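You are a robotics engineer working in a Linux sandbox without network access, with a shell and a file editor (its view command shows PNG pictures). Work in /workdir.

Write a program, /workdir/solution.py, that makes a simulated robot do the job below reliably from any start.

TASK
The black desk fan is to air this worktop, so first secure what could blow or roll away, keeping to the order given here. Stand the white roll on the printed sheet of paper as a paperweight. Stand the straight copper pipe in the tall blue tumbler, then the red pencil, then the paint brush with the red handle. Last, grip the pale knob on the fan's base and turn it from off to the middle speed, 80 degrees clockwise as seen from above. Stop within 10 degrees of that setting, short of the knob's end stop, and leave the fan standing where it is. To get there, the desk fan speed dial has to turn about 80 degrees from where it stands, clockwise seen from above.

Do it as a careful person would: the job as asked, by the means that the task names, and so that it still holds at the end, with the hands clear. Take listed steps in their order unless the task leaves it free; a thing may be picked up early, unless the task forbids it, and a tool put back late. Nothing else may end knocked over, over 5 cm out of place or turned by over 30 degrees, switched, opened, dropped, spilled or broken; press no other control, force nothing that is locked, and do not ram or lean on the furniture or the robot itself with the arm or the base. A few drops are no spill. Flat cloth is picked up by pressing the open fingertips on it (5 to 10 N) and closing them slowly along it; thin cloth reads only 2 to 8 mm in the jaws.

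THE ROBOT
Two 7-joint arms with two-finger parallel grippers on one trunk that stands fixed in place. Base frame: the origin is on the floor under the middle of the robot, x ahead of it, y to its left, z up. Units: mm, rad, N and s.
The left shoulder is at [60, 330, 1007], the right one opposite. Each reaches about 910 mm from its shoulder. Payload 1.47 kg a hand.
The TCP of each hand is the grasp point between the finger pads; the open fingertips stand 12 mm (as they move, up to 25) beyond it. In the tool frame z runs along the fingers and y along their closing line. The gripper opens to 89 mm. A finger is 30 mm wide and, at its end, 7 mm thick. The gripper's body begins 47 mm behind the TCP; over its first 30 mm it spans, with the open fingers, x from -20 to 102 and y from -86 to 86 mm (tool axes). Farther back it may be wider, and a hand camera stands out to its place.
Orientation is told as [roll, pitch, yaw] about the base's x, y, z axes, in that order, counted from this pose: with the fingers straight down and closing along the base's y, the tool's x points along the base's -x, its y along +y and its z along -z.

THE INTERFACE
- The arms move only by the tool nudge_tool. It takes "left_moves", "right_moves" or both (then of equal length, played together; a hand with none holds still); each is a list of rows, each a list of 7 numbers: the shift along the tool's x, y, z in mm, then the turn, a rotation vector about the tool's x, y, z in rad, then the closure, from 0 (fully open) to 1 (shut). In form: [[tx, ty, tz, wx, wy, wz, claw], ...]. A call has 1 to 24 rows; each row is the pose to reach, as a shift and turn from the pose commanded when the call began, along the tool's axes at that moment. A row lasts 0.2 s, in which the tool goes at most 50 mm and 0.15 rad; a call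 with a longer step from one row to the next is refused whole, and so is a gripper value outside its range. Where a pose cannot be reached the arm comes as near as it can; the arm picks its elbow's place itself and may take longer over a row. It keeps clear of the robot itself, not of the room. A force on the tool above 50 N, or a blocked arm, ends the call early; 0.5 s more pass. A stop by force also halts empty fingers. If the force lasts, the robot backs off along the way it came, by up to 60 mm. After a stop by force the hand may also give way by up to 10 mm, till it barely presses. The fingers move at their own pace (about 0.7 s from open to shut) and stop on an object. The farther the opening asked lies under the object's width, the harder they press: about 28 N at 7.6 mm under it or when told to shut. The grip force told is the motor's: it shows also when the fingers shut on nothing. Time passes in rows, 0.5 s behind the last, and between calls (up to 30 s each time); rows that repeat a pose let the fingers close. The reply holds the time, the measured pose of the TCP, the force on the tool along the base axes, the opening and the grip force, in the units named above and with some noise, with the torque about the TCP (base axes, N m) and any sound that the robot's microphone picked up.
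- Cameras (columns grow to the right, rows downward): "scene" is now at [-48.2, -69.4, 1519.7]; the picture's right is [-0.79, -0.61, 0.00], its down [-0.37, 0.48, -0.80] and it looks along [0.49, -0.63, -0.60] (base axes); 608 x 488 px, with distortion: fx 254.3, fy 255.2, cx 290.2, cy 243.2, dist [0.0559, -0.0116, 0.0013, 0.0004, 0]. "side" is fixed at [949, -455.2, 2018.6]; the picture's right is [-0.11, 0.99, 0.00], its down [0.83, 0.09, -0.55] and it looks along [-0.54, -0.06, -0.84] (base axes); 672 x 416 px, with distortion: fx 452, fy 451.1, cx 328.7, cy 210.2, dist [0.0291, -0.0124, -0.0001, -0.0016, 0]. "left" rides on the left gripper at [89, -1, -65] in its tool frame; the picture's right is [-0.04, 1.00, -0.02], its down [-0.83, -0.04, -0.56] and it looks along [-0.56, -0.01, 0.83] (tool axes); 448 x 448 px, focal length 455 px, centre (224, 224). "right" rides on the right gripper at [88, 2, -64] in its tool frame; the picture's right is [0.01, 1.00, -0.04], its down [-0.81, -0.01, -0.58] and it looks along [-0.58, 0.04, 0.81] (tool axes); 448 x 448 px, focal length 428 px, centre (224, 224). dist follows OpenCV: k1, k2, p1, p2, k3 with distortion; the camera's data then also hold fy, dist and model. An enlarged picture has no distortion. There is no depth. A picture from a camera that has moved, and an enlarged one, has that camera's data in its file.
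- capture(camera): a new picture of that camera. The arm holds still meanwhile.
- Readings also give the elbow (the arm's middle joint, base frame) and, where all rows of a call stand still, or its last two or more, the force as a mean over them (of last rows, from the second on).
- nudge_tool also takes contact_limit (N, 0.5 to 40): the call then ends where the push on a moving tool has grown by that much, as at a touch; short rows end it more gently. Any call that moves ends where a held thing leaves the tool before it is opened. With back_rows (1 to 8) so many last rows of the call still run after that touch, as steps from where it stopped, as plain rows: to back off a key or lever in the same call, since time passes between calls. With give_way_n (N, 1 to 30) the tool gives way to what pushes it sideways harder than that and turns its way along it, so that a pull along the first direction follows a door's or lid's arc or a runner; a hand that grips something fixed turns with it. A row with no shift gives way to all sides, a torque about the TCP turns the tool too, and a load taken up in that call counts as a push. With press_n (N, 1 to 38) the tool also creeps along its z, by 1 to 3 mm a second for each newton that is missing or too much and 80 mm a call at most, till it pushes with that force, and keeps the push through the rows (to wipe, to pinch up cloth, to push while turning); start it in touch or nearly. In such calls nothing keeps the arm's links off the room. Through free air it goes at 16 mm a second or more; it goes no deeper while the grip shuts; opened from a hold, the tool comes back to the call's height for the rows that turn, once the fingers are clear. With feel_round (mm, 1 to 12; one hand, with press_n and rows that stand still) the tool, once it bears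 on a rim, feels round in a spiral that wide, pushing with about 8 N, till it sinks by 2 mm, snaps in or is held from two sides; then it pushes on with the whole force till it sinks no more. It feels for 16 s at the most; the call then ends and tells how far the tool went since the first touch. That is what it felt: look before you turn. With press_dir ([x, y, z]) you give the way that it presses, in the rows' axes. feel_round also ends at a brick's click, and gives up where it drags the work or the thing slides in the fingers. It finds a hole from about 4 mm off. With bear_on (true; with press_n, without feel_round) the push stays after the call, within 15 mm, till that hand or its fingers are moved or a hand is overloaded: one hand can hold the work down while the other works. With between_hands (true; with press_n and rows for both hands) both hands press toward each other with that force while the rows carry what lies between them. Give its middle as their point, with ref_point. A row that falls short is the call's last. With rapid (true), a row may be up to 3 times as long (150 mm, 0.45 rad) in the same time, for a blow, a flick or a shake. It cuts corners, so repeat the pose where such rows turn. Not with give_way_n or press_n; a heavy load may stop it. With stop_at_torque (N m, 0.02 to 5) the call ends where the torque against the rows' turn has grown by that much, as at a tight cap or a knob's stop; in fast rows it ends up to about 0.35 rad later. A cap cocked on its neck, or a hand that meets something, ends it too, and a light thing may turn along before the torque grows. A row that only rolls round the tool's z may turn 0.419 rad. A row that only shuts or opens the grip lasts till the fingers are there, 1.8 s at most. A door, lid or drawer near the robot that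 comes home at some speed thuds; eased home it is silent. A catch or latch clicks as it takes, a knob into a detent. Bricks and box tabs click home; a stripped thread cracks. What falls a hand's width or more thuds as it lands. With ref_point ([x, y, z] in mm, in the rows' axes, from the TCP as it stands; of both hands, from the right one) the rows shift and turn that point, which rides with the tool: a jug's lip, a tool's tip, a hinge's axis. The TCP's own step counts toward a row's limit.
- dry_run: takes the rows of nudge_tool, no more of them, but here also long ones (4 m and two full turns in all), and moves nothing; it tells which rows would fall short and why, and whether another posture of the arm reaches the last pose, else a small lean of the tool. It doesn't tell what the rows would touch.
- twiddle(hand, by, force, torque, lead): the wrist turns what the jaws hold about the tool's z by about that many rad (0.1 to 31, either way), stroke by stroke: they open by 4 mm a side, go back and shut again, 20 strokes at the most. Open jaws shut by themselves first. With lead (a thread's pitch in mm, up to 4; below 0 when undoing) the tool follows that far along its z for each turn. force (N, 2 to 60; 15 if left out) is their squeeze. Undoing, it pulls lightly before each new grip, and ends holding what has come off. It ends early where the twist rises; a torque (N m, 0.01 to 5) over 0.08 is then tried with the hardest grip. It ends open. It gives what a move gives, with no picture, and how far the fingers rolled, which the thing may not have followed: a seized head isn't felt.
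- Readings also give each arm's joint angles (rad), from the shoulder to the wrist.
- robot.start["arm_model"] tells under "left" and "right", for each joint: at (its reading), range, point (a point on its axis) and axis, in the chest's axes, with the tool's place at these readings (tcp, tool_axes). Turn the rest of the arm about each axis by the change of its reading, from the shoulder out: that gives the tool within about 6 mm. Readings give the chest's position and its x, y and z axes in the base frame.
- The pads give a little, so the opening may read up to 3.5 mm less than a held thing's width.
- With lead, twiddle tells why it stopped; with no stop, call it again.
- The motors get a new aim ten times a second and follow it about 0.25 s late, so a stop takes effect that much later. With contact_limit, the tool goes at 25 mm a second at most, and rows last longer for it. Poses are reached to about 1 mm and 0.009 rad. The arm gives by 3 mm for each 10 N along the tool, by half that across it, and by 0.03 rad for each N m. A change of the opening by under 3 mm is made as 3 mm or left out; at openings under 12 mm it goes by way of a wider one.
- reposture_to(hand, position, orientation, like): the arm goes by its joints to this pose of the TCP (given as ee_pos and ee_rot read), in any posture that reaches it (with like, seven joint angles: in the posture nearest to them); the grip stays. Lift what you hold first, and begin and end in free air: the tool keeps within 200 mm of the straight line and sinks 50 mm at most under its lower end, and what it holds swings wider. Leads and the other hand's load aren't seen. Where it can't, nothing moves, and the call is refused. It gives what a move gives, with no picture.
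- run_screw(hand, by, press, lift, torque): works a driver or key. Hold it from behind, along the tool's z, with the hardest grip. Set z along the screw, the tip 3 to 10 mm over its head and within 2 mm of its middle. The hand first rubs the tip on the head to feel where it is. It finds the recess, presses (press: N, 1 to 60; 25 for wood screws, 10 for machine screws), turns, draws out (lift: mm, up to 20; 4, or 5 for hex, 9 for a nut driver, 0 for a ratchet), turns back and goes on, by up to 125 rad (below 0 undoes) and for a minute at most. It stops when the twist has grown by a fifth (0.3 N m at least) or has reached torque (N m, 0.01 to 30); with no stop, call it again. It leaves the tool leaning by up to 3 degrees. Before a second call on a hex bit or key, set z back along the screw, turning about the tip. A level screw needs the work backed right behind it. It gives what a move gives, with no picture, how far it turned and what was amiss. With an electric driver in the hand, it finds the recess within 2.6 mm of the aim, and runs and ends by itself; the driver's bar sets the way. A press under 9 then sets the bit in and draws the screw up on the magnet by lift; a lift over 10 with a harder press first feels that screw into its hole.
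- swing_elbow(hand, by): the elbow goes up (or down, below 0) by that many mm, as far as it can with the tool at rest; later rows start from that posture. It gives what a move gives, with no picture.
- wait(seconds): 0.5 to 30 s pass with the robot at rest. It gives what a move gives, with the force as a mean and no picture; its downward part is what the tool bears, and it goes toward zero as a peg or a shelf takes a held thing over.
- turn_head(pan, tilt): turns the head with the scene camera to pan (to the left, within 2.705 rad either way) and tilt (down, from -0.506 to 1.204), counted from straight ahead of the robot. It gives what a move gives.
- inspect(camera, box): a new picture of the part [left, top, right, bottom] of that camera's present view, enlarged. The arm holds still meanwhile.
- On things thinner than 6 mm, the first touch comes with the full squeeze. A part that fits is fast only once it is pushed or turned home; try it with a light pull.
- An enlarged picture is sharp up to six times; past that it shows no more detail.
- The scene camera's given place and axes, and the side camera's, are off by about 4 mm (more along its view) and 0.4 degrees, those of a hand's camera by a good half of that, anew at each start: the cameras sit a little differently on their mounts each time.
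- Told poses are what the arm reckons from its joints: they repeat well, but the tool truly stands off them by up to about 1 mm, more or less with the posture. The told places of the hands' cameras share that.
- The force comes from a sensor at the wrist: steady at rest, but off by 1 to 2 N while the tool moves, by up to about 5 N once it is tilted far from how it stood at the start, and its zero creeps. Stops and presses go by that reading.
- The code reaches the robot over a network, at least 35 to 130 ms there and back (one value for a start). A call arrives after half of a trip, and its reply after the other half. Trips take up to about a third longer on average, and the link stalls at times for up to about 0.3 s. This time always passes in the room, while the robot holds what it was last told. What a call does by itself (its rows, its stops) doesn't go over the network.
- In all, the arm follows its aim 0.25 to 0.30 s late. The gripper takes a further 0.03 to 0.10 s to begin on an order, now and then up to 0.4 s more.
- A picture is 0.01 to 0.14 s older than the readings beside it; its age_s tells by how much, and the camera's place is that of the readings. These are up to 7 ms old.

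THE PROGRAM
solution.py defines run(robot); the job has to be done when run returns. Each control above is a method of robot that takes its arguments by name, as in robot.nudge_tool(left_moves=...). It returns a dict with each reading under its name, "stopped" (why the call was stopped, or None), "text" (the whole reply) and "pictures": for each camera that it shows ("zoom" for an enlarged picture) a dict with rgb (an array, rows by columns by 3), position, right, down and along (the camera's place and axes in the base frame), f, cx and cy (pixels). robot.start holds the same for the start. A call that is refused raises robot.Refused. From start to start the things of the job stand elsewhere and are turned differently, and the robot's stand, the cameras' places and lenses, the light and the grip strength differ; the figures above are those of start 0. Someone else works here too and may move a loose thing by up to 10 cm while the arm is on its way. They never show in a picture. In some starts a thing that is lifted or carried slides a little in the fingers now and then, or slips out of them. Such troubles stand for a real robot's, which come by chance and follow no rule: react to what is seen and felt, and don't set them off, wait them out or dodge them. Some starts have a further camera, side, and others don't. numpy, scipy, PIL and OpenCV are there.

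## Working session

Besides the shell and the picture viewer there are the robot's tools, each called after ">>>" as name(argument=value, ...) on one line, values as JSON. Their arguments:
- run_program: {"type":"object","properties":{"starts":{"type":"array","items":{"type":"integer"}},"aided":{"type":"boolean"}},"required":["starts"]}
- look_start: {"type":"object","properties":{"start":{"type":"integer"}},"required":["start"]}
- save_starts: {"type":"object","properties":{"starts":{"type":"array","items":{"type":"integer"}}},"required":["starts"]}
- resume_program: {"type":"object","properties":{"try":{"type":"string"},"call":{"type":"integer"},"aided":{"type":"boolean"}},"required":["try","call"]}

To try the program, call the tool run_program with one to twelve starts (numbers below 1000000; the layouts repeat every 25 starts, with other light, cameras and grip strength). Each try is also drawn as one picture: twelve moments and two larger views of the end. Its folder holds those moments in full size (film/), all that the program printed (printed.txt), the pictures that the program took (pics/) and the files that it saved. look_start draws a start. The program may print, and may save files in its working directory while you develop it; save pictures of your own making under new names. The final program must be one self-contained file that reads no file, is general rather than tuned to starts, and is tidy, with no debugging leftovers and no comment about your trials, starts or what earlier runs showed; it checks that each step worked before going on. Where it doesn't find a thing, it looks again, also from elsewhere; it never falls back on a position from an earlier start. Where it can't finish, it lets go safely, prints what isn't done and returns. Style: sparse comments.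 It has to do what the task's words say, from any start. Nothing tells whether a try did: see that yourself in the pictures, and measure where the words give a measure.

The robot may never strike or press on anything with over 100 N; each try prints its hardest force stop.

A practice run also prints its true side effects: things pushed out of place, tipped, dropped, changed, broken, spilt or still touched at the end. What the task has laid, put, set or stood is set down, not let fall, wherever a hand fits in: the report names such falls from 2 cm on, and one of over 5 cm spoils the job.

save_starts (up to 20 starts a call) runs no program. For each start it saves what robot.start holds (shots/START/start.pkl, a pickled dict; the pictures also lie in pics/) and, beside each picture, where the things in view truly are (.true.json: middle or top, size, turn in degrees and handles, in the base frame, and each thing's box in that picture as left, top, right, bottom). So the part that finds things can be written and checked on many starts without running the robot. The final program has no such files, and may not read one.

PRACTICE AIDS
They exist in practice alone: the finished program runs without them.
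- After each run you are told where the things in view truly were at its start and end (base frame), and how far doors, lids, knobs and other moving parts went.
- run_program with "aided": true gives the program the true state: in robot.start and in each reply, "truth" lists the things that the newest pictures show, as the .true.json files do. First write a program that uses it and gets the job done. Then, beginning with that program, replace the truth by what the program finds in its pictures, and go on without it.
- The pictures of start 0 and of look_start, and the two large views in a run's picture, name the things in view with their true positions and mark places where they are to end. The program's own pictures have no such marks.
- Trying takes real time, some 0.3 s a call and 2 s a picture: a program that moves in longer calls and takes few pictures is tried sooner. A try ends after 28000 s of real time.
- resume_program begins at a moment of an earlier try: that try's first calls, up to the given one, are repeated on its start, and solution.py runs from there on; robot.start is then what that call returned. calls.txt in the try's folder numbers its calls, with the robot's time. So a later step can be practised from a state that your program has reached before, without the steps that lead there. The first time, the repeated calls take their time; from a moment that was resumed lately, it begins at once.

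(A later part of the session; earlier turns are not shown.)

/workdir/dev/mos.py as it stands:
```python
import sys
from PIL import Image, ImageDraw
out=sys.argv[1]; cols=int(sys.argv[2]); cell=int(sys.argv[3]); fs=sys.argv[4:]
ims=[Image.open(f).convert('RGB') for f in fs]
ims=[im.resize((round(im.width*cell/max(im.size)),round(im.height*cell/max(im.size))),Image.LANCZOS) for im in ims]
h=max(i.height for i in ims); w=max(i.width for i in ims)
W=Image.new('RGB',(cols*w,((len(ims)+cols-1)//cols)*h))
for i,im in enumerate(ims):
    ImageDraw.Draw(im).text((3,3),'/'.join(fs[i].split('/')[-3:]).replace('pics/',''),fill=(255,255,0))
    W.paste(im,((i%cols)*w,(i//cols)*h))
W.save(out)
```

```bash
cd /workdir && cat src/h_look.py src/c_world.py
```

```text
# ---------------------------------------------------------------- looking for things

# The camera's distance, and its elevations in degrees from the best to the worst.
VIEWS = {"roll": (340, (58, 72, 45)), "sheet": (430, (70, 55, 45)), "tumbler": (330, (88, 78, 62, 48)),
         "knob": (240, (40, 32, 48)), "wide": (520, (75, 60, 45, 35)), **{rod: (340, (75, 60, 45)) for rod in RODS}}
MOST_LOOKS = 30


def survey_triple(body, target):
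    """Three pictures of the target from high up, a little apart."""
    arm = min(body.arms, key=lambda arm: norm(target - arm.chain.shoulder))
    away = (target - arm.chain.shoulder) * [1, 1, 0]
    out, across = unit(away), np.cross(UP, unit(away))
    target = target + out * max(0, 420 - norm(away))
    stands = product(np.clip(norm(away) - 430, 210, 320) + np.array([0, -40, 40, 80]), (640, 610))
    ways = [[arm.aim(camera_pose(arm.chain.shoulder + reach * out + height * UP + shift, target))
             for shift in (-35 * across, 55 * out + 10 * UP, 35 * across)] for reach, height in stands] * 3
    way = ways[body.approach({arm: ways}, FULL_GAP, extras=0.3 * (np.arange(len(ways)) % 8))[1]]
    pictures = [arm.picture()]
    for pose in way[1::-1]:
        arm.move(pose)
        pictures.append(arm.picture())
    return pictures


def survey_triples(body, targets, triples):
    for target in targets:
        with suppress(NoWay):
            triples.append(survey_triple(body, target))
    return triples


def blind_spots(world, triples):
    """One by one, the places near the arms' ways to the things that the triples so far do not show."""
    ways = np.concatenate([np.linspace(thing.foot, (thing.foot + shoulder) / 2, 3) for shoulder in world.shoulders
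                           for thing in world.things.values() if norm(thing.foot - shoulder) < 950])
    points = np.array(list(product(range(-900, 950, 70), range(-1200, 1250, 70), [world.level])))
    points = points[(norm(points[:, None] - ways).min(1) < 400) & (world.reach(points) < 900)]
    points = points[world.charted(points) == 0]
    for _ in range(4):
        if len(points) > 2:
            neighbours = norm(points[:, None] - points) < 300
            yield points[neighbours[np.argmax(neighbours.sum(1))]].mean(0)
            points = points[~all_show(triples[-1], points)]


def survey(body):
    """Chart the worktop that the head faces, sweeping wider till the fan shows, then all round the things."""
    world, pan, triples = body.world, body.readings["head pan, tilt"][0], []
    for sweep in ((30, 10, -10, -30), (-50, 0, 50), (75, -75)):
        if survey_triples(body, [*TRUNK_BALLS[0, :2], 1060] + 880 * heading(pan + rad(sweep)), triples):
            world.things.clear()
            recognise(world, triples, chart(world, triples))
        if "fan" in world.things:
            chart(world, survey_triples(body, blind_spots(world, triples), triples))
            world.worktop.discount(world.things.values())
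            return
    raise Trouble("the worktop with the fan is nowhere to be seen")


def feel_level(body):
    """Touch three bare spots among the things with the fingertips, for the worktop's exact height."""
    world, gap, errors = body.world, 40.0, []
    spots = world.spots(35)
    if not len(spots):
        raise Trouble("there is no bare spot on the worktop")
    spots = body.rng.choice(spots, 150)
    grips = [low_grip(tool_axes(azimuth, rad(20), True), gap, 1) for azimuth in body.rng.uniform(0, 2 * np.pi, 150)]
    ways = [placing_way(shifted(grip, spot)) for grip, spot in zip(grips, spots)]
    centre = np.mean([thing.foot for thing in world.things.values()], 0)
    extras = norm(spots - centre) / 300 - np.minimum(world.spare(spots), 70) / 20
    for _ in range(3):
        arm, k = body.approach(dict.fromkeys(body.arms, ways), gap, extras=extras)
        with arm.leaving_by(ways[k][-1]):
            errors.append(arm.lower(ways[k][-2], 25))
        extras += 3 * (norm(spots - spots[k]) < 60)
    error = np.median(errors)
    if abs(error) > 23:
        raise Trouble("the worktop was not felt where it was seen")
    world.level += error
    for thing in world.things.values():
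        thing.pose = shifted(thing.pose, error * UP)


def face(arms, target, view, skip, dislike):
    """Point a hand's camera at the target along a clear line of sight; dislike gives a cost for each camera pose."""
    body, (distance, elevations) = arms[0].body, VIEWS[view]
    cameras, extras = [], []
    for (rank, up), around in product(enumerate(rad(elevations)), rad(range(0, 360, 20))):
        sight = np.cos(up) * heading(around) + np.sin(up) * UP
        clear = body.world.distance(target + np.linspace(40, distance, 25)[:, None] * sight, skip).min()
        for roll in (0, np.pi):
            cameras.append(camera_pose(target + distance * sight, target, roll))
            extras.append(0.7 * rank + 4 * np.clip(1 - clear / 60, 0, 2) ** 2 + dislike(cameras[-1]))
    return body.approach({arm: [[arm.aim(camera)] for camera in cameras] for arm in arms}, FULL_GAP, extras=extras)[0]


def spot(arm, name, close=True):
    if name == "knob":
        picture, fan = arm.picture(zoom=2 if close else 1), arm.world.things["fan"]
        x, y, _ = picture.on_level([picture.lens[:2, 2]], knob_of(fan).middle[2])[0]
        found = [fit_knob(picture, fan.at([x, y, fan.foot[2]], fan.yaw))]
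        return picture, [sighting for sighting in found if norm(sighting.thing.foot - fan.foot) < 160]
    picture = arm.picture()
    note_moves(arm.world, picture)
    return picture, sightings(picture, name, arm.world)


def sure(found):
    return bool(found) and found[0].misfit < 1


def calibrate(arm, picture, thing):
    """Seen with the camera turned about, a thing seems to shift by twice the mount's error. Returns it corrected."""
    with suppress(NoWay):
        face([arm], thing.middle, thing.name, [thing.name], lambda camera: 6 * camera[:3, 0] @ picture.axes[:, 0])
        again, found = spot(arm, thing.name)
        if sure(found) and norm(found[0].thing.middle - thing.middle) < 25:
            first, second = [a[:, :2] - np.outer(a[:, 2], a[2, :2]) / a[2, 2] for a in (picture.axes, again.axes)]
            shift = found[0].thing.middle - thing.middle
            arm.mount_error = np.linalg.lstsq(np.r_[first - second, 0.4 * np.eye(2)], np.r_[shift, 0, 0], rcond=None)[0]
            return replace(thing, pose=shifted(thing.pose, first @ arm.mount_error))
    return thing


def sweep_targets(world, origin):
    points = world.worktop.points[::3, ::3].reshape(-1, 3)
    points, targets = points[(world.reach(points) < 900) & (world.inland(points) > 30)], []
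    for point in sorted(points, key=lambda point: norm(point - origin)):
        if all(norm(point - target) > 260 for target in targets):
            targets.append(point)
    return targets


def note_moves(world, picture):
    for name in set(ROUND) & set(world.things):
        for sighting in sightings(picture, name, world)[:1]:
            if sighting.misfit < 0.75 and 20 < norm(sighting.thing.middle - world.things[name].middle) < 160:
                world.things[name] = sighting.thing


def find(body, name, pictures=None):
    """Look closely where the thing was last seen, from two sides, then all over, following up what looks like it.

    The pictures are added to the given list, and taken from elsewhere than those already in it.
    """
    world, pictures = body.world, [] if pictures is None else pictures
    last = world.things.get(name, world.things["fan"]).middle
    visited = [last] * (name in world.things)
    agenda = [(place, name) for place in visited * 2]

    def follow_up(found, at):
        for sighting in found[:8]:
            fresh = all(norm(sighting.thing.middle - place) > 30 for place in visited)
            if sighting.misfit < (4 if fresh else 1):
                visited.append(sighting.thing.middle)
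                agenda.insert(at if sighting.misfit < 2.5 else at + 2, (visited[-1], name))
                at += 1

    def repetition(camera):
        return sum(6 * max(0, 1 - norm(camera[:3, 3] - picture.eye) / 180) for picture in pictures)

    follow_up(world.leads.pop(name, []), len(agenda))
    agenda += [(target, "wide") for target in sweep_targets(world, last) * 2]
    for _ in range(MOST_LOOKS):
        if not agenda:
            break
        target, view = agenda.pop(0)
        with suppress(NoWay):
            arm = face(body.arms, target, view, [name, *RODS], repetition)
            picture, found = spot(arm, name, view == name)
            pictures.append(picture)
            if name == "roll" and not sure(found):
                found = trace_roll(pictures[-3:], world, body.rng)
            if view == name and sure(found):
                thing = found[0].thing if arm.mount_error is not None else calibrate(arm, picture, found[0].thing)
                world.things[name] = thing
                world.worktop.discount([thing])
                return thing
            follow_up(found, 0)
    raise Missing(f"the {name} is nowhere to be seen")
# ---------------------------------------------------------------- what is known of the worktop

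ROUND = ("roll", "tumbler")
RODS = ("pipe", "pencil", "brush")
USUAL_SIZE = {"roll": [71, 71, 96], "sheet": [208, 147, 0.5], "tumbler": [73, 73, 180],
              "pipe": [120, 14, 14], "pencil": [126, 13, 7], "brush": [220, 51, 17]}
TUMBLER_WALL = 3.5
KNOB_SHARE = 0.081
BY_TRUNK = 270.0


@dataclass
class Thing:
    """Its frame lies on the worktop under its middle, x along its length. The fan's lies under the knob."""
    name: str
    pose: np.ndarray
    size: np.ndarray

    @property
    def foot(self):
        return self.pose[:3, 3]

    @property
    def middle(self):
        return apply(self.pose, [0, 0, self.size[2] / 2])

    @property
    def yaw(self):
        return bearing(self.pose[:3, 0])

    @property
    def fallen(self):
        return self.name == "roll" and bool(self.pose[2, 2] < 0.85)

    def at(self, foot, yaw):
        return replace(self, pose=pose_of(foot, turn(UP * yaw)))

    def on_side(self):
        """The standing roll as it would lie in the same place, x pointing down."""
        return replace(self, pose=self.pose @ pose_of(self.size[::-1] * [-0.5, 0, 0.5], turn([0, np.pi / 2, 0])))

    def corners(self):
        if self.name in ROUND:
            ring = heading(np.linspace(0, 2 * np.pi, 40, endpoint=False)) / 2
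        else:
            ring = np.array([[-1, -1, 0], [1, -1, 0], [1, 1, 0], [-1, 1, 0]]) / 2
        return apply(self.pose, np.r_[ring, ring + UP] * self.size)

    def footprint(self):
        return apply(self.pose, list(product(np.linspace(-0.5, 0.5, 7), (-0.4, 0.4), (0, 1))) * self.size)

    def balls(self):
        """Balls round it as a load. Those of the roll also cover where it would hang if it slid down."""
        length, width, height = self.size
        if self.name in ROUND:
            centres = np.array(list(product((-0.2, 0.2), (-0.2, 0.2), (-0.2, 0.15, 0.5, 0.8)))) * self.size
            radii = np.full(len(centres), height / 4)
        else:
            radii = np.linspace(width / 2, height * 0.7, 8)
            centres = [[x, 0, height / 2] for x in np.linspace(radii[0] / 2 - length / 2, length / 2 - 6, 8)]
        return np.c_[apply(self.pose, centres), radii]

    def distance(self, points):
        x, y, z = np.moveaxis((points - self.foot) @ self.pose[:3, :3], -1, 0)
        length, width, height = self.size
        if self.name == "fan":
            return fan_distance(x / height, y / height, z / height) * height
        if self.name == "knob":
            return box_distance(np.hypot(x, y) - 1.1 * width, z - height)
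        if self.name == "tumbler":
            return box_distance(np.abs(np.hypot(x, y) - (width - TUMBLER_WALL) / 2) - TUMBLER_WALL / 2, z - height)
        if self.name == "roll":
            return box_distance(np.hypot(x, y) - width / 2, np.abs(z - height / 2) - height / 2)
        return box_distance(np.abs(x) - length / 2, np.abs(y) - width / 2, z - height)


def fan_distance(x, y, z):
    """Distance to base, column, motor and guard in units of the fan's height; the fan faces along x."""
    off_axis = np.hypot(y, z - 0.665)
    return np.minimum.reduce([
        box_distance(np.hypot(x + 0.16, y) - 0.26, z - 0.04),
        box_distance(np.hypot(x + 0.15, y) - 0.055, z - 0.6),
        box_distance(off_axis - 0.15, np.abs(x + 0.3) - 0.15),
        box_distance(off_axis - 0.335, np.abs(x + 0.07) - 0.02),
        box_distance(off_axis - 0.215, np.abs(x + 0.07)) - 0.11])


def knob_of(fan):
    """The knob's frame lies on its pedestal, x along its ridge."""
    width = KNOB_SHARE * fan.size[2]
    return Thing("knob", shifted(fan.pose, 1.13 * width * UP), width * np.array([1, 1, 0.81]))


class Worktop:
    """A grid over robot and worktop: what is charted, the worktop's extent, where it is bare, and what stands on it."""
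    CELL = 10.0

    def __init__(self, level, points, plain, is_charted):
        self.origin = np.r_[np.minimum(points[:, :2].min(0), [-250, -650]) - 150, level]
        shape = tuple(self.cells(np.maximum(points.max(0), 650))[:2].astype(int) + 15)
        cells, flat = np.round(self.cells(points)).astype(int), np.abs(points[:, 2] - level) < 30

        def count(chosen):
            index = np.ravel_multi_index(cells[chosen, :2].T, shape)
            return np.bincount(index, minlength=np.prod(shape)).reshape(shape)

        heights = np.zeros(shape)
        np.maximum.at(heights, tuple(cells[:, :2].T), points[:, 2] - level)
        heights = ndimage.grey_opening(heights, 3)
        self.heights = heights * (heights > 50)
        self.seen = ndimage.binary_opening(ndimage.binary_closing(count(flat) > 0), iterations=2)
        self.littered = count(flat & ~plain) > 0.3 * count(flat)
        extent = ndimage.binary_fill_holes(ndimage.binary_closing(self.seen | (self.heights > 0), iterations=6))
        self.inland = (ndimage.distance_transform_edt(extent) - ndimage.distance_transform_edt(~extent)) * self.CELL
        self.points = np.dstack([*np.indices(shape), np.zeros(shape)]) * self.CELL + self.origin
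        charted = ndimage.binary_closing(is_charted(self.points), iterations=5)
        self.charted = ndimage.distance_transform_edt(charted) * self.CELL
        self.free = self.bare = None
        self.discount([])

    def cells(self, points):
        return (points - self.origin) / self.CELL

    def discount(self, things):
        """Take out what belongs to things that have a model of their own."""
        for thing in things:
            self.littered[thing.distance(self.points) < 25] = False
            if thing.name == "fan":
                self.heights[thing.distance(self.points + self.heights[..., None] * UP) < 60] = 0
            elif thing.name in ROUND:
                self.heights[(thing.distance(self.points) < 35) & (self.heights < thing.size[2] + 50)] = 0
        empty = (np.arange(50) * self.CELL > self.heights[..., None]) | (self.heights[..., None] == 0)
        self.free = (ndimage.distance_transform_edt(empty) - 0.5) * self.CELL
        self.bare = ndimage.distance_transform_edt(self.seen & ~self.littered & (self.heights == 0)) * self.CELL

    def sample(self, grid, points, beyond=0.0):
        cells = np.moveaxis(self.cells(np.atleast_2d(points)), -1, 0)[:grid.ndim]
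        return ndimage.map_coordinates(grid, cells, float, order=1, cval=beyond).reshape(points.shape[:-1])


class World:
    def __init__(self, shoulders):
        self.shoulders = shoulders
        self.level = None
        self.things = {}
        self.leads = {}
        self.doubted = []
        self.worktop = None

    @contextmanager
    def keeping_off(self, thing, growth):
        self.things["berth"] = Thing("block", thing.pose, thing.size + growth)
        try:
            yield
        finally:
            del self.things["berth"]

    def reach(self, points):
        return np.minimum(*[norm(points - shoulder) for shoulder in self.shoulders])

    def by_trunk(self, points):
        """How far each point lies within the space round the trunk that is taken to be free."""
        x, y, _ = self.shoulders[0]
        return BY_TRUNK - np.hypot(points[..., 0] - x, np.maximum(np.abs(points[..., 1]) - abs(y), 0))

    def charted(self, points):
        """How far each point lies within the charted area."""
        return self.worktop.sample(self.worktop.charted, points)

    def inland(self, points):
        """How far each point lies within the worktop's edge."""
        return self.worktop.sample(self.worktop.inland, points, -500.0)

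    def distance(self, points, skip=()):
        distances = [thing.distance(points) for name, thing in self.things.items() if name not in (*skip, "sheet")]
        return np.minimum.reduce(distances + [self.worktop.sample(self.worktop.free, points, 500.0)])

    def spare(self, points, skip=()):
        """How much bare worktop there is round each point."""
        distances = [thing.distance(points) for name, thing in self.things.items() if name not in skip]
        return np.minimum.reduce(distances + [self.worktop.sample(self.worktop.bare, points)])

    def spots(self, radius, skip=()):
        points = self.worktop.points.reshape(-1, 3) * [1, 1, 0] + self.level * UP
        return points[self.spare(points, skip) > radius]
```

```bash
cd /workdir && cat src/a_geometry.py src/b_body.py; cat dev/x_log.py dev/reb.py dev/t45.py dev/build.sh; ls runs/047_start519 runs/047_start519/film; ls runs/047_start519/pics | wc -l
```

```text
"""Weigh the sheet down, stand pipe, pencil and brush in the tumbler, then set the fan's knob.

Lengths are in mm, angles in rad; poses are 4 x 4 matrices in the base frame.
"""
from contextlib import contextmanager, suppress
from dataclasses import dataclass, replace
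from functools import partial
from itertools import product

import cv2
import numpy as np
from scipy import ndimage
from scipy.optimize import least_squares
from scipy.spatial.transform import Rotation

SIDES = ("left", "right")
FULL_GAP = 89.0
UP = np.array([0.0, 0.0, 1.0])
FINGERS_DOWN = np.diag([-1.0, 1.0, -1.0])
rad = np.radians


class Trouble(Exception):
    """A step did not work out."""


class NoWay(Trouble):
    """An arm cannot get where it should."""


class Missing(Trouble):
    """A thing was not found."""


class Refusal(Trouble):
    """The robot refused a call."""


# ---------------------------------------------------------------- geometry

def norm(v):
    return np.linalg.norm(v, axis=-1)


def unit(v):
    v = np.asarray(v, float)
    return v / np.maximum(norm(v), 1e-12)[..., None]


def turn(vector):
    return Rotation.from_rotvec(vector).as_matrix()


def turn_vector(matrix):
    return Rotation.from_matrix(matrix).as_rotvec()


def heading(angle):
    return np.stack([np.cos(angle), np.sin(angle), np.zeros_like(angle, float)], -1)


def bearing(v):
    return np.arctan2(v[..., 1], v[..., 0])


def wrapped(angle, period=2 * np.pi):
    return (angle + period / 2) % period - period / 2


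def pose_of(position, axes=np.eye(3)):
    pose = np.eye(4)
    pose[:3, :3], pose[:3, 3] = axes, position
    return pose


def apply(pose, points):
    return np.asarray(points, float) @ pose[:3, :3].T + pose[:3, 3]


def shifted(pose, by):
    return pose_of(by) @ pose


def turned_about(pose, point, vector):
    axes = turn(vector)
    return pose_of(point - axes @ point, axes) @ pose


def angle_between(a, b):
    return norm(turn_vector(b[:3, :3] @ a[:3, :3].T))


def between(a, b, steps):
    twist = turn_vector(b[:3, :3] @ a[:3, :3].T)
    return [pose_of(a[:3, 3] + (b[:3, 3] - a[:3, 3]) * k, turn(twist * k) @ a[:3, :3])
            for k in np.arange(1, steps + 1) / steps]


def tool_axes(azimuth, tilt, camera_up=False):
    """The fingers lean by tilt from straight down toward azimuth and close on a level line."""
    axes = turn(UP * azimuth) @ turn([0, -tilt, 0]) @ FINGERS_DOWN
    return axes @ np.diag([-1.0, -1.0, 1.0]) if camera_up else axes


def camera_pose(eye, target, roll=0.0):
    along = unit(target - eye)
    right = unit(np.cross(along, UP))
    return pose_of(eye, np.c_[right, np.cross(along, right), along] @ turn(UP * roll))


def roll_pitch_yaw(axes):
    turned = axes @ FINGERS_DOWN
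    yaw = bearing(turned[:, 0])
    rest = turn(-UP * yaw) @ turned
    return [float(np.arctan2(-rest[1, 2], rest[1, 1])), float(np.arctan2(-rest[2, 0], rest[0, 0])), float(yaw)]


def knuckle_angle(gap):
    return np.arcsin((gap / 2 - 9) / 55)


def tip_length(gap):
    return 55 * np.cos(knuckle_angle(gap)) - 30


def box_distance(*outside):
    """Signed distance to a box, from how far a point lies outside it along each axis."""
    return np.sqrt(sum(np.maximum(d, 0) ** 2 for d in outside)) + np.minimum(np.maximum.reduce(outside), 0)
# ---------------------------------------------------------------- the robot's body

# Balls (link, x, y, z, radius) round the upright right arm, from its shoulder; the left is its mirror image.
ARM_BALLS = np.array([
    [0, 0, 0, -160, 58], [0, 0, 0, -80, 56], [0, 0, 0, 0, 62],
    [1, 0, 80, 0, 58], [1, 0, 82, 60, 56], [1, 0, 75, 115, 56], [1, 0, 0, 110, 56], [1, 0, 0, 170, 52],
    [2, 10, 0, 225, 52], [2, 52, 25, 293, 54], [2, 52, -25, 293, 52],
    [3, 52, -75, 293, 52], [3, 15, -80, 338, 48], [3, -25, -70, 385, 52], [3, -25, 0, 385, 52], [3, -25, 0, 440, 48],
    [4, -25, 0, 490, 48], [4, -25, -45, 540, 42], [4, -25, -68, 590, 40], [4, -25, -62, 635, 45],
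    [5, -25, 20, 635, 49], [5, -25, -20, 635, 45], [5, -65, 0, 630, 48], [5, -101, 0, 628, 48], [5, -101, 0, 675, 44],
], float)
TRUNK_BALLS = np.array([[-105, 0, z, 50] for z in range(800, 1450, 70)] + [[-105, 0, 1540, 135]], float)
ELBOW_BALLS = range(8, 20)
FINGER_BALLS = 16


def hand_balls(gap, camera):
    """Balls (x, y, z, radius) round the hand in the tool frame; those of the fingers come last."""
    half, tip, angle = gap / 2, tip_length(gap), knuckle_angle(gap) + 0.455
    middle = [[0, 0, -170, 44], [-40, 0, -114, 22], [-40, 0, -97, 22], [60, 0, -112, 14],
              [*apply(camera, [0, 0, -16]), 21]]
    paired = [[0, 45, -168, 14], [0, 12, -140, 40], [0, 22, -105, 36], [0, 28, -72, 29],
              [0, 35 + 47 * np.sin(angle), -91 + 47 * np.cos(angle), 12],
              [0, half + 26, tip - 63, 12], [0, half + 11, tip - 48, 11],
              [0, half + 7, tip - 32, 9], [0, half + 7, tip - 18, 9]]
    paired += [[x, half + 3.5, tip - back, 4] for x in (-12, 12) for back in (4, 20, 37)]
    return np.array(middle + [[x, s * y, z, r] for x, y, z, r in paired for s in (-1, 1)])


def ball_gaps(a, a_radii, b, b_radii):
    squares = (a ** 2).sum(-1)[..., None] + (b ** 2).sum(-1)[..., None, :] - 2 * a @ np.swapaxes(b, -1, -2)
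    return (np.sqrt(np.maximum(squares, 0)) - a_radii[:, None] - b_radii).min((-1, -2))


class Chain:
    """The kinematics of one arm, for many postures at once."""

    def __init__(self, start, side):
        model = start["arm_model"][side]
        chest = pose_of(start["chest position"], np.array(start["chest axes"]).T)
        self.low, self.high = np.array(model["range"]).T
        self.points = apply(chest, model["point"])
        self.axes = unit(np.array(model["axis"]) @ chest[:3, :3].T)
        upright = self.links(-np.array([model["at"]]))[0]
        self.tool = upright[6] @ chest @ pose_of(model["tcp"], turn(turn_vector(np.array(model["tool_axes"]).T)))
        self.points = np.array([apply(link, p) for link, p in zip(upright, self.points)])
        self.axes = np.array([link[:3, :3] @ a for link, a in zip(upright, self.axes)])
        self.shoulder = self.points[1]
        self.sense = np.sign(self.axes[0, 2])

    def links(self, q):
        links = np.zeros((len(q), 7, 4, 4))
        axes = turn((q[:, :, None] * self.axes).reshape(-1, 3)).reshape(-1, 7, 3, 3)
        links[..., :3, :3], links[..., 3, 3] = axes, 1
        links[..., :3, 3] = self.points - (axes @ self.points[:, :, None])[..., 0]
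        for j in range(1, 7):
            links[:, j] = links[:, j - 1] @ links[:, j]
        return links

    def pose(self, q):
        poses = self.links(np.atleast_2d(q))[:, 6] @ self.tool
        return poses[0] if np.ndim(q) == 1 else poses

    def balls(self, q, on_tool):
        links = self.links(q)
        upright = np.r_[ARM_BALLS[:, 1:4] * [1, self.sense, 1] + self.shoulder, apply(self.tool, on_tool[:, :3])]
        owner = np.r_[ARM_BALLS[:, 0], np.full(len(on_tool), 6)]
        parts = [upright[owner == j] @ links[:, j, :3, :3].transpose(0, 2, 1) + links[:, j, None, :3, 3]
                 for j in range(7)]
        return np.concatenate(parts, 1), np.r_[ARM_BALLS[:, 4], on_tool[:, 3]]

    def step(self, q, goals):
        links = self.links(q)
        tool = links[:, 6] @ self.tool
        axes = (links[..., :3, :3] @ self.axes[:, :, None])[..., 0]
        points = (links[..., :3, :3] @ self.points[:, :, None])[..., 0] + links[..., :3, 3]
        rates = np.concatenate([np.cross(axes, tool[:, None, :3, 3] - points) / 300, axes], 2)
        miss = np.c_[(goals[:, :3, 3] - tool[:, :3, 3]) / 300,
                     turn_vector(goals[:, :3, :3] @ tool[:, :3, :3].transpose(0, 2, 1))]
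        change = (rates @ np.linalg.solve(rates.transpose(0, 2, 1) @ rates + 4e-4 * np.eye(6), miss[..., None]))[..., 0]
        change /= np.maximum(1, np.abs(change).max(1, keepdims=True) / 0.5)
        return np.clip(q + change, self.low + 0.04, self.high - 0.04), norm(miss) * 300

    def solve(self, q, goals, rounds=30):
        """Postures near q that reach the goals, and which of them do."""
        q, miss = np.array(q, float), np.full(len(q), np.inf)
        goals = np.broadcast_to(goals, (len(q), 4, 4))
        for _ in range(rounds):
            todo = miss > 0.3
            if not todo.any():
                break
            q[todo], miss[todo] = self.step(q[todo], goals[todo])
        return q, miss < 1.0

    def guesses(self, goals, rng):
        wrist = goals[:, :3, 3] - 240 * goals[:, :3, 2] - self.shoulder
        q = rng.uniform([-0.5, 0, -0.9, 0.9, -2.8, -0.8, -2.8], [0.5, 1.1, 0.9, 1.9, 2.8, 1.6, 2.8], (len(goals), 7))
        cramped = norm(wrist[:, :2]) < 250
        q[cramped, :4] = rng.uniform([-2.5, -1.2, -2.5, 1.8], [2.5, 1.6, 2.5, 2.9], (cramped.sum(), 4))
        q[:, 0] = wrapped(q[:, 0] + self.sense * bearing(wrist))
        return q

    def strain(self, q):
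        """A cost for nearing a joint's limit or full stretch."""
        spare = np.minimum(q - self.low, self.high - q)
        return (np.maximum(0, 1 - spare / 0.35) ** 2).sum(-1) * 2 + np.maximum(0, 1 - (q[..., 3] - 0.5) / 0.35) ** 2
import pickle, traceback, time
LOG=[]; TRUTH={}; TEXT=[]
np.set_printoptions(precision=1,suppress=True,linewidth=200)
def note(*a): TEXT.append(' '.join(str(x) for x in a))
def stack(): return '>'.join(f.name for f in traceback.extract_stack()[:-2] if f.filename==stack.__code__.co_filename and f.name not in('run','wrapper','picture','call','line','follow','_run','<lambda>','attempt','persist','weigh_sheet_down','stand_in_tumbler','get_ready','try_seat','__exit__','set_knob','approach','go','travel'))
_picture=Arm.picture
def picture(self,zoom=1):
    p=_picture(self,zoom); rd=self.body.readings
    LOG.append((self.side,dict({k:v for k,v in rd.items() if k not in('pictures','arm_model')},tag=CUR[0]+' '+stack().replace('>spot','').split('>')[-1]),dict(rd['pictures'][self.side if zoom==1 else 'zoom'],position=p.eye),p.hidden))
    note('   PIC',len(LOG)-1,self.side,LOG[-1][1]['tag']); return p
Arm.picture=picture
_call=Body.call
def call(self,control,**a):
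    try: r=_call(self,control,**a)
    except Trouble as e: note('   REFUSED',stack(),str(e)[:150]); raise
    TRUTH.update({t['name']:t for t in r.get('truth',[])}); N[0]+=1
    CALLS.append((N[0],control,{s:(r.get(s+'_joint angles'),r.get(s+'_finger_gap')) for s in SIDES},[(x.side,x.load.name,x.load.pose,x.load.size) for x in self.arms if x.load],a.get('like')))
    if control not in('capture','inspect'):
        s=a.get('hand') or ('left' if 'left_moves' in a else 'right'); A=np.array
        note(f"  {N[0]} t{r['t']}",control[:5],s[0],stack(),A(r[s+'_ee_pos']),'F',A(r[s+'_force']),'M',np.round(r[s+'_moment'],2).tolist(),'g',r[s+'_finger_gap'],('STOP '+str(r['stopped'])[:90]) if r['stopped'] else '',r.get('heard') or '')
    return r
Body.call=call
CUR=['']; N=[0]; CALLS=[]
def traced(name,show=lambda a,r:''):
    f=globals()[name]
    def wrapper(*a,**k):
        names=[x for x in a if isinstance(x,str)]; old=CUR[0]
        if names: CUR[0]=names[0]
        t=time.process_time()
        try: r=f(*a,**k)
        except Exception as e: note('!!',name,names,type(e).__name__,e); raise
        finally: CUR[0]=old
        note('==',name,names,show(a,r),f'cpu{time.process_time()-t:.0f}'); return r
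    globals()[name]=wrapper
def sh_thing(t): return f'{t.foot} yaw {np.degrees(t.yaw):.0f} {t.size} {"LYING top %.0f"%np.degrees(bearing(t.pose[:3,2])) if t.fallen else ""}'
traced('find',lambda a,r:sh_thing(r))
traced('plan_pick',lambda a,p:f"{p.arm.side} tilt {np.degrees(np.arccos(-p.grip.pose[2,2])):.0f} {'u' if p.grip.pose[2,0]>0 else 'd'} along {p.grip.point[0]:.0f} {p.grip.point[2]:.0f} skew {p.grip.skew:.1f} open {p.grip.opening:.0f} cost {p.cost:.1f} {'RELAY' if p.relay is not None else ''}")
traced('feel_level',lambda a,r:a[0].world.level)
traced('survey',lambda a,r:f'{a[0].world.level} '+' | '.join(n+' '+sh_thing(t) for n,t in a[0].world.things.items()))
traced('insert',lambda a,r:r); traced('grasp'); traced('set_down'); traced('stroke',lambda a,r:f'{np.degrees(a[1]):.1f}'); traced('free_hands')
_travel=Arm.travel
def travel(self,goal):
    try: return _travel(self,goal)
    except NoWay as e: note('   NOWAY',e); raise
Arm.travel=travel
_route=Router.route
def route(self):
    r=_route(self)
    if r and self.midway_room[1]<24: note('   CAUTION',self.midway_room[1]/25,len(r))
    return r
Router.route=route
_spot=spot
def spot(arm,name,close=True):
    p,f=_spot(arm,name,close); TEXT[-1]+=f" {'' if close else 'wide'} el{np.degrees(np.arcsin(-p.axes[2,2])):.0f} "+str([round(float(x.misfit),1) for x in f[:3]]); return p,f
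_differ=shows_more
def shows_more(a,b): note('== differ',np.round(np.percentile(np.where(norm(MOUTH[:, None] - MOUTH) < 0.085, norm(b[:, None] - a), np.inf).min(1),95),2)); return _differ(a,b)
_share=shown_share
def shown_share(p,t,**k):
    r=_share(p,t,**k)
    if t.size[2]>0: note('== share',t.name,round(float(r),2))
    return r
traced('calibrate',lambda a,r:f'{a[0].side} {a[0].mount_error}')
_persist=Job.persist
def persist(self,step):
    def wrapper():
        try: return step()
        except Exception as e: note('TROUBLE',type(e).__name__,e,'' if isinstance(e,Trouble) else traceback.format_exc()); WORLDS.append((N[0],plain(self.world))); raise
    return _persist(self,wrapper)
Job.persist=persist; WORLDS=[]
def plain(w): return w.level,{n:(t.pose.copy(),t.size.copy()) for n,t in w.things.items()}
def run(robot):
    job=Job(robot)
    try: job.run()
    except Exception: note(traceback.format_exc()); raise
    finally:
        WORLDS.append((N[0],plain(job.world)))
        pickle.dump((dict(robot.start),LOG,WORLDS,CALLS),open('log.pkl','wb')); open('log.txt','w').write('\n'.join(TEXT)+'\n')
# rebuild(run) -> Body on a Fake robot with the run's world
from fake import *
def rebuild(run,k=-1):
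    D=pickle.load(open(f'/workdir/runs/{run}/log.pkl','rb')); st,P,T=survey_log(f'/workdir/runs/{run}/log.pkl'); c=f'/tmp/w_{run}.pkl'
    if os.path.exists(c): w=pickle.load(open(c,'rb'))
    else:
        n=sum('survey' in p.rd['tag'] for p in P)
        w=World([Chain(st,k).shoulder for k in SIDES]); TT=[P[k:k+3] for k in range(0,n,3)]; recognise(w,TT[:4],chart(w,TT[:4])); (chart(w,TT),w.worktop.discount(w.things.values())) if len(TT)>4 else 0; pickle.dump(w,open(c,'wb'))
    r=Fake(st); r.q={k:PARKED.copy() for k in SIDES}; body=Body(r); body.world.__dict__.update(w.__dict__); body.readings.update(r.state())
    body.first=dict(w.things); w=body.world; lv,th=D[2][k][1]
    for t in body.first.values(): t.pose=shifted(t.pose,(lv-w.level)*UP)
    w.level=lv; grey={}
    for p in P: p.grey=grey.get(p.side,np.full(3,85,np.float32)); p.balance(w); grey[p.side]=p.grey; p.tag=p.rd['tag']
    w.things={n:Thing(n,*v) for n,v in th.items()}; body.D=D
    return body,P
# planner stress test on logged worlds
from reb import *
import re,sys
def fresh(run):
    body,P=rebuild(run); w=body.world; txt=open(f'../runs/{run}/log.txt').read(); th={}
    for n in USUAL_SIZE:
        m=re.search(r"== find \['%s'\] \[([^]]*)\] yaw (-?\d+) \[([^]]*)\]"%n,txt)
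        th[n]=Thing(n,None,np.array(m[3].split(),float)).at(np.array(m[1].split(),float),rad(float(m[2])))
    th.update(fan=w.things['fan'],knob=w.things['knob']); w.things=th; w.worktop.discount(th.values())
    return body
def cases(body,rng,n):
    w=body.world; base=dict(w.things); order=['roll',*RODS]
    def stage(name):
        th=dict(base)
        for o in order[:order.index(name)]:
            if o=='roll': th[o]=th[o].at(th['sheet'].foot,0.)
            else: del th[o]
        return th
    def free(t,skip):
        b=t.balls(); pts=b[:,:3]*[1,1,0]+(w.level+5)*UP
        return (w.distance(pts,skip)-b[:,3]).min()>3 and w.inland(pts).min()>15 and w.reach(t.middle)<900 and (t.name=='tumbler' or norm((t.middle-w.things['tumbler'].foot)[:2])>45)
    for name in order:
        for kind in ('moved','dropped','goal'):
            for k in range(n):
                for _ in range(100):
                    w.things=stage(name); who=name if kind!='goal' else 'sheet' if name=='roll' else 'tumbler'; t=w.things[who]
                    if kind=='dropped':
                        g=w.things['sheet' if name=='roll' else 'tumbler'].foot
                        t=t.at(t.foot+(g-t.foot)*rng.uniform(0,1)+rng.normal(0,50,3)*[1,1,0],rng.uniform(0,6.28))
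                        if name=='roll': t=replace(t,pose=shifted(turned_about(t.pose,t.middle,t.pose[:3,1]*np.pi/2),(t.size[0]-t.size[2])/2*UP))
                    else: t=t.at(t.foot+rng.uniform(60,100)*heading(rng.uniform(0,6.28)),t.yaw)
                    if who=='sheet' or free(t,[who]): break
                else: continue
                w.things[who]=t; yield name,kind
if __name__=='__main__':
  for run in sys.argv[1:]:
    body=fresh(run); w=body.world; out=[]; N=0; t0=time.time()
    for name,kind in cases(body,np.random.default_rng(int(run[-3:])),2):
        N+=1
        for body.margin in (14,7):
            try: plan_pick(body,w.things[name]); break
            except Trouble:
                out.append(f'{name}/{kind}/{body.margin} r{w.reach(w.things[name].middle):.0f}')
                if body.margin==7: pickle.dump((run,name,kind,dict(w.things)),open(f'/tmp/noplan_{run[-3:]}_{N}.pkl','wb'))
    print(run,N,round(time.time()-t0),out,flush=True)
#!/bin/bash
cd /workdir; out=${OUT:-solution.py}; : > $out; first=1
for f in src/*.py "$@"; do [ $first = 1 ] || printf '\n\n' >> $out; first=0; cat $f >> $out; done
cp $out dev/sol.py 2>/dev/null; python3 -m py_compile $out
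runs/047_start519:
calls.txt
film
film.png
pics
printed.txt
solution.py

runs/047_start519/film:
00_0s.png
01_34s.png
02_76s.png
03_115s.png
04_167s.png
05_233s.png
06_290s.png
07_398s.png
08_550s.png
09_678s.png
10_811s.png
11_907s.png
168
```

```bash
cd /workdir && cp -r src /tmp/src_047 && dev/build.sh dev/x_log.py && ls runs/047_start519/pics | tail -60 | tr '\n' ' '
```

```text
437_right.json 437_right.png 440_right.json 440_right.png 443_right.json 443_right.png 447_right.json 447_right.png 456_left.json 456_left.png 458_left.json 458_left.png 465_left.json 465_left.png 468_left.json 468_left.png 472_left.json 472_left.png 474_left.json 474_left.png 481_left.json 481_left.png 484_left.json 484_left.png 489_left.json 489_left.png 491_left.json 491_left.png 497_left.json 497_left.png 500_left.json 500_left.png 511_left.json 511_left.png 513_left.json 513_left.png 525_left.json 525_left.png 528_left.json 528_left.png 540_left.json 540_left.png 542_left.json 542_left.png 548_left.json 548_left.png 551_left.json 551_left.png 556_left.json 556_left.png 558_left.json 558_left.png 564_left.json 564_left.png 567_left.json 567_left.png 571_left.json 571_left.png 573_left.json 573_left.png 
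```

View /workdir/runs/047_start519/film.png

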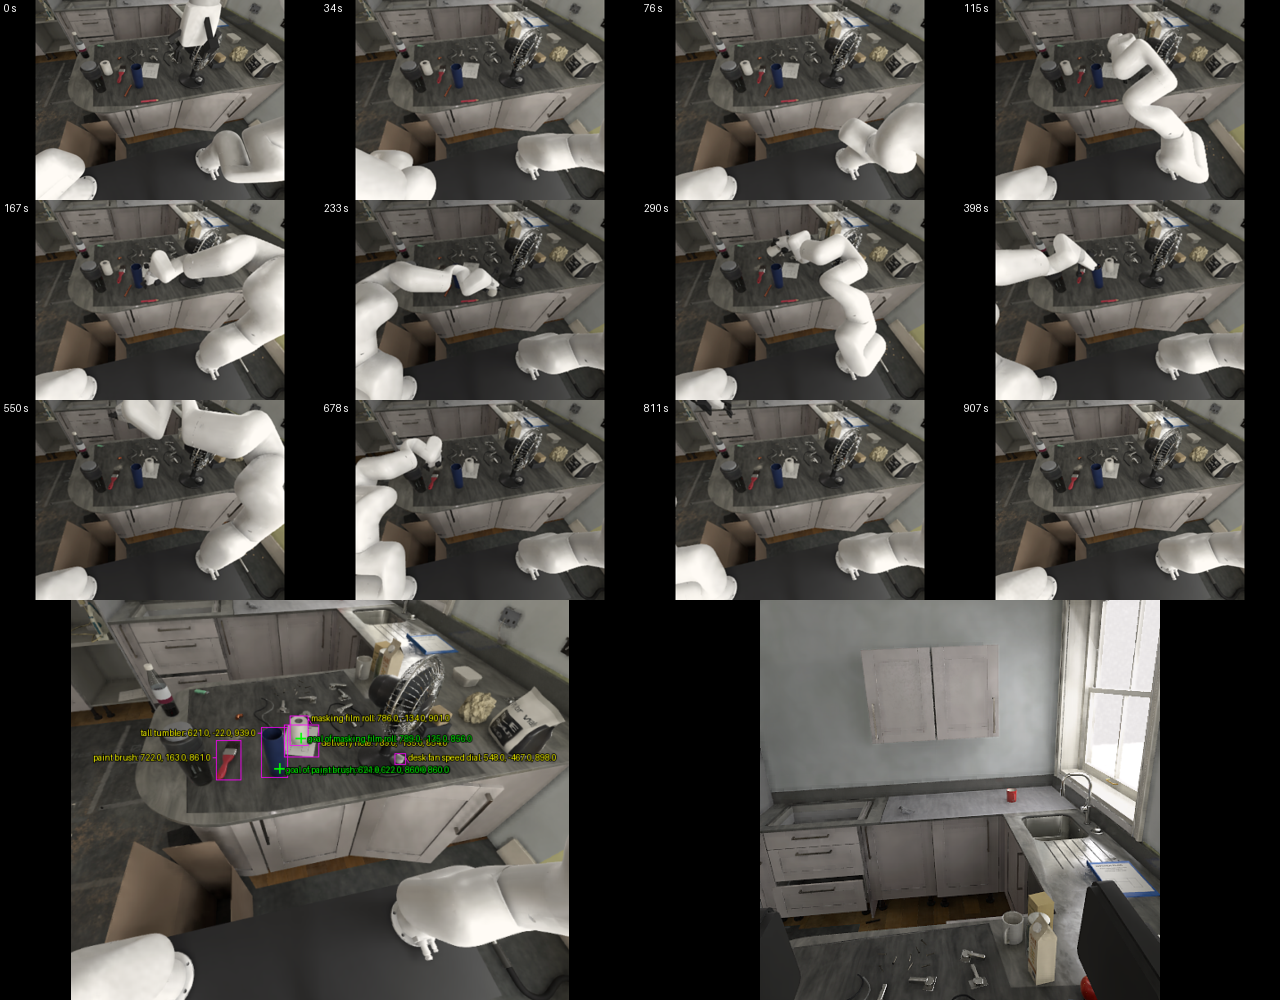

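```bash
cd /workdir && cd runs/047_start519 && sed -n '440,500p' calls.txt | cut -c1-200; python3 ../../dev/mos.py /tmp/m.png 4 330 pics/456_left.png pics/458_left.png pics/465_left.png pics/468_left.png pics/472_left.png pics/474_left.png pics/489_left.png pics/491_left.png pics/511_left.png pics/513_left.png pics/571_left.png pics/573_left.png
```

```text
440 719.8 s capture
441 722.9 s nudge_tool
442 724.3 s nudge_tool
443 725.5 s reposture_to
444 726.6 s reposture_to
445 728.5 s reposture_to
446 728.5 s capture
447 731.1 s reposture_to
448 732.3 s reposture_to
449 732.3 s capture
450 755.2 s reposture_to
451 757.3 s reposture_to
452 758.7 s reposture_to
453 760.1 s reposture_to
454 762.3 s reposture_to
455 763.6 s reposture_to
456 765.6 s reposture_to
457 766.8 s reposture_to
458 767.9 s reposture_to
459 767.9 s capture
460 769.4 s nudge_tool
461 769.5 s capture
462 772.6 s nudge_tool
463 774.8 s nudge_tool
464 776.1 s reposture_to
465 778.0 s reposture_to
466 779.3 s reposture_to
467 780.7 s reposture_to
468 782.0 s reposture_to
469 784.1 s reposture_to
470 785.2 s reposture_to
471 786.4 s reposture_to
472 788.4 s reposture_to
473 788.5 s capture
474 790.4 s reposture_to
475 792.5 s reposture_to
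476 792.6 s capture
477 810.7 s reposture_to
478 812.0 s reposture_to
479 813.2 s reposture_to
480 814.4 s reposture_to
481 815.6 s reposture_to
482 817.7 s reposture_to
483 819.0 s reposture_to
484 820.1 s reposture_to
485 821.1 s reposture_to
486 822.0 s reposture_to
487 822.1 s capture
488 824.4 s nudge_tool
489 824.4 s capture
490 827.5 s nudge_tool
491 829.0 s nudge_tool
492 830.9 s reposture_to
493 832.7 s reposture_to
494 833.7 s reposture_to
495 833.7 s capture
496 836.2 s reposture_to
497 837.2 s reposture_to
498 837.3 s capture
499 853.9 s reposture_to
500 855.0 s reposture_to
```

View /tmp/m.png

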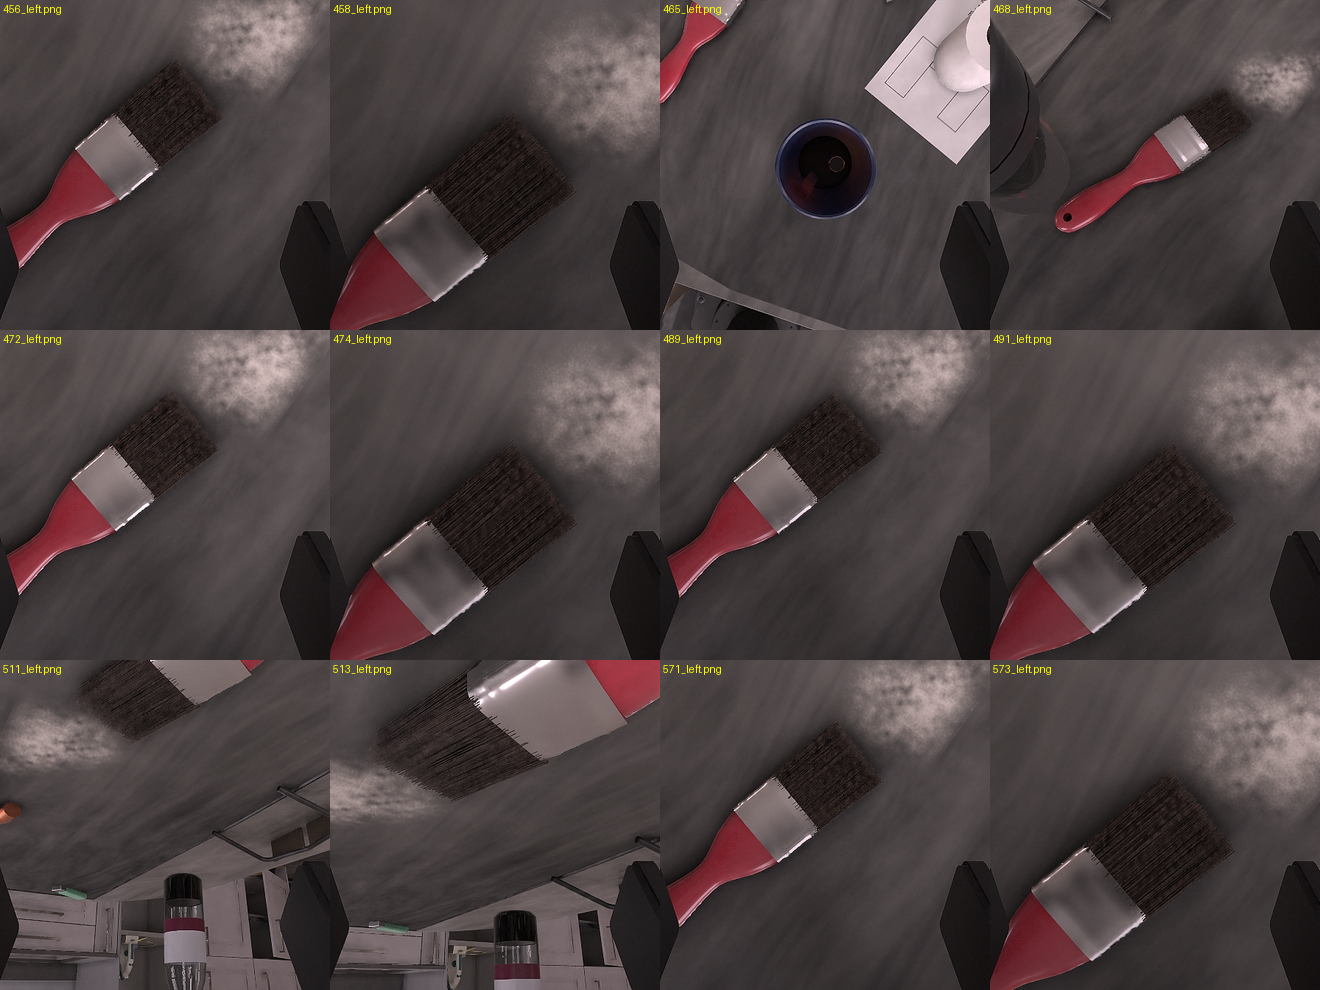

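```bash
cd /workdir && cd runs/047_start513 && ls pics/*.png | wc -l; ls pics/*.png | tr '\n' ' '; python3 ../../dev/mos.py /tmp/m.png 4 330 $(ls pics/*.png | tail -16 | head -12)
```

```text
54
pics/000_left.png pics/000_right.png pics/000_scene.png pics/000_side.png pics/034_right.png pics/036_right.png pics/038_right.png pics/042_right.png pics/044_right.png pics/046_right.png pics/050_right.png pics/052_right.png pics/054_right.png pics/058_right.png pics/060_right.png pics/063_right.png pics/069_right.png pics/071_right.png pics/074_right.png pics/081_right.png pics/083_right.png pics/085_right.png pics/144_right.png pics/165_right.png pics/174_right.png pics/180_right.png pics/182_right.png pics/191_right.png pics/194_right.png pics/198_right.png pics/201_right.png pics/205_right.png pics/210_right.png pics/213_right.png pics/217_right.png pics/221_right.png pics/224_right.png pics/228_right.png pics/233_right.png pics/236_right.png pics/240_right.png pics/245_right.png pics/248_right.png pics/253_right.png pics/259_right.png pics/262_right.png pics/267_right.png pics/272_right.png pics/275_right.png pics/279_right.png pics/283_right.png pics/286_right.png pics/290_right.png pics/294_right.png 
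```

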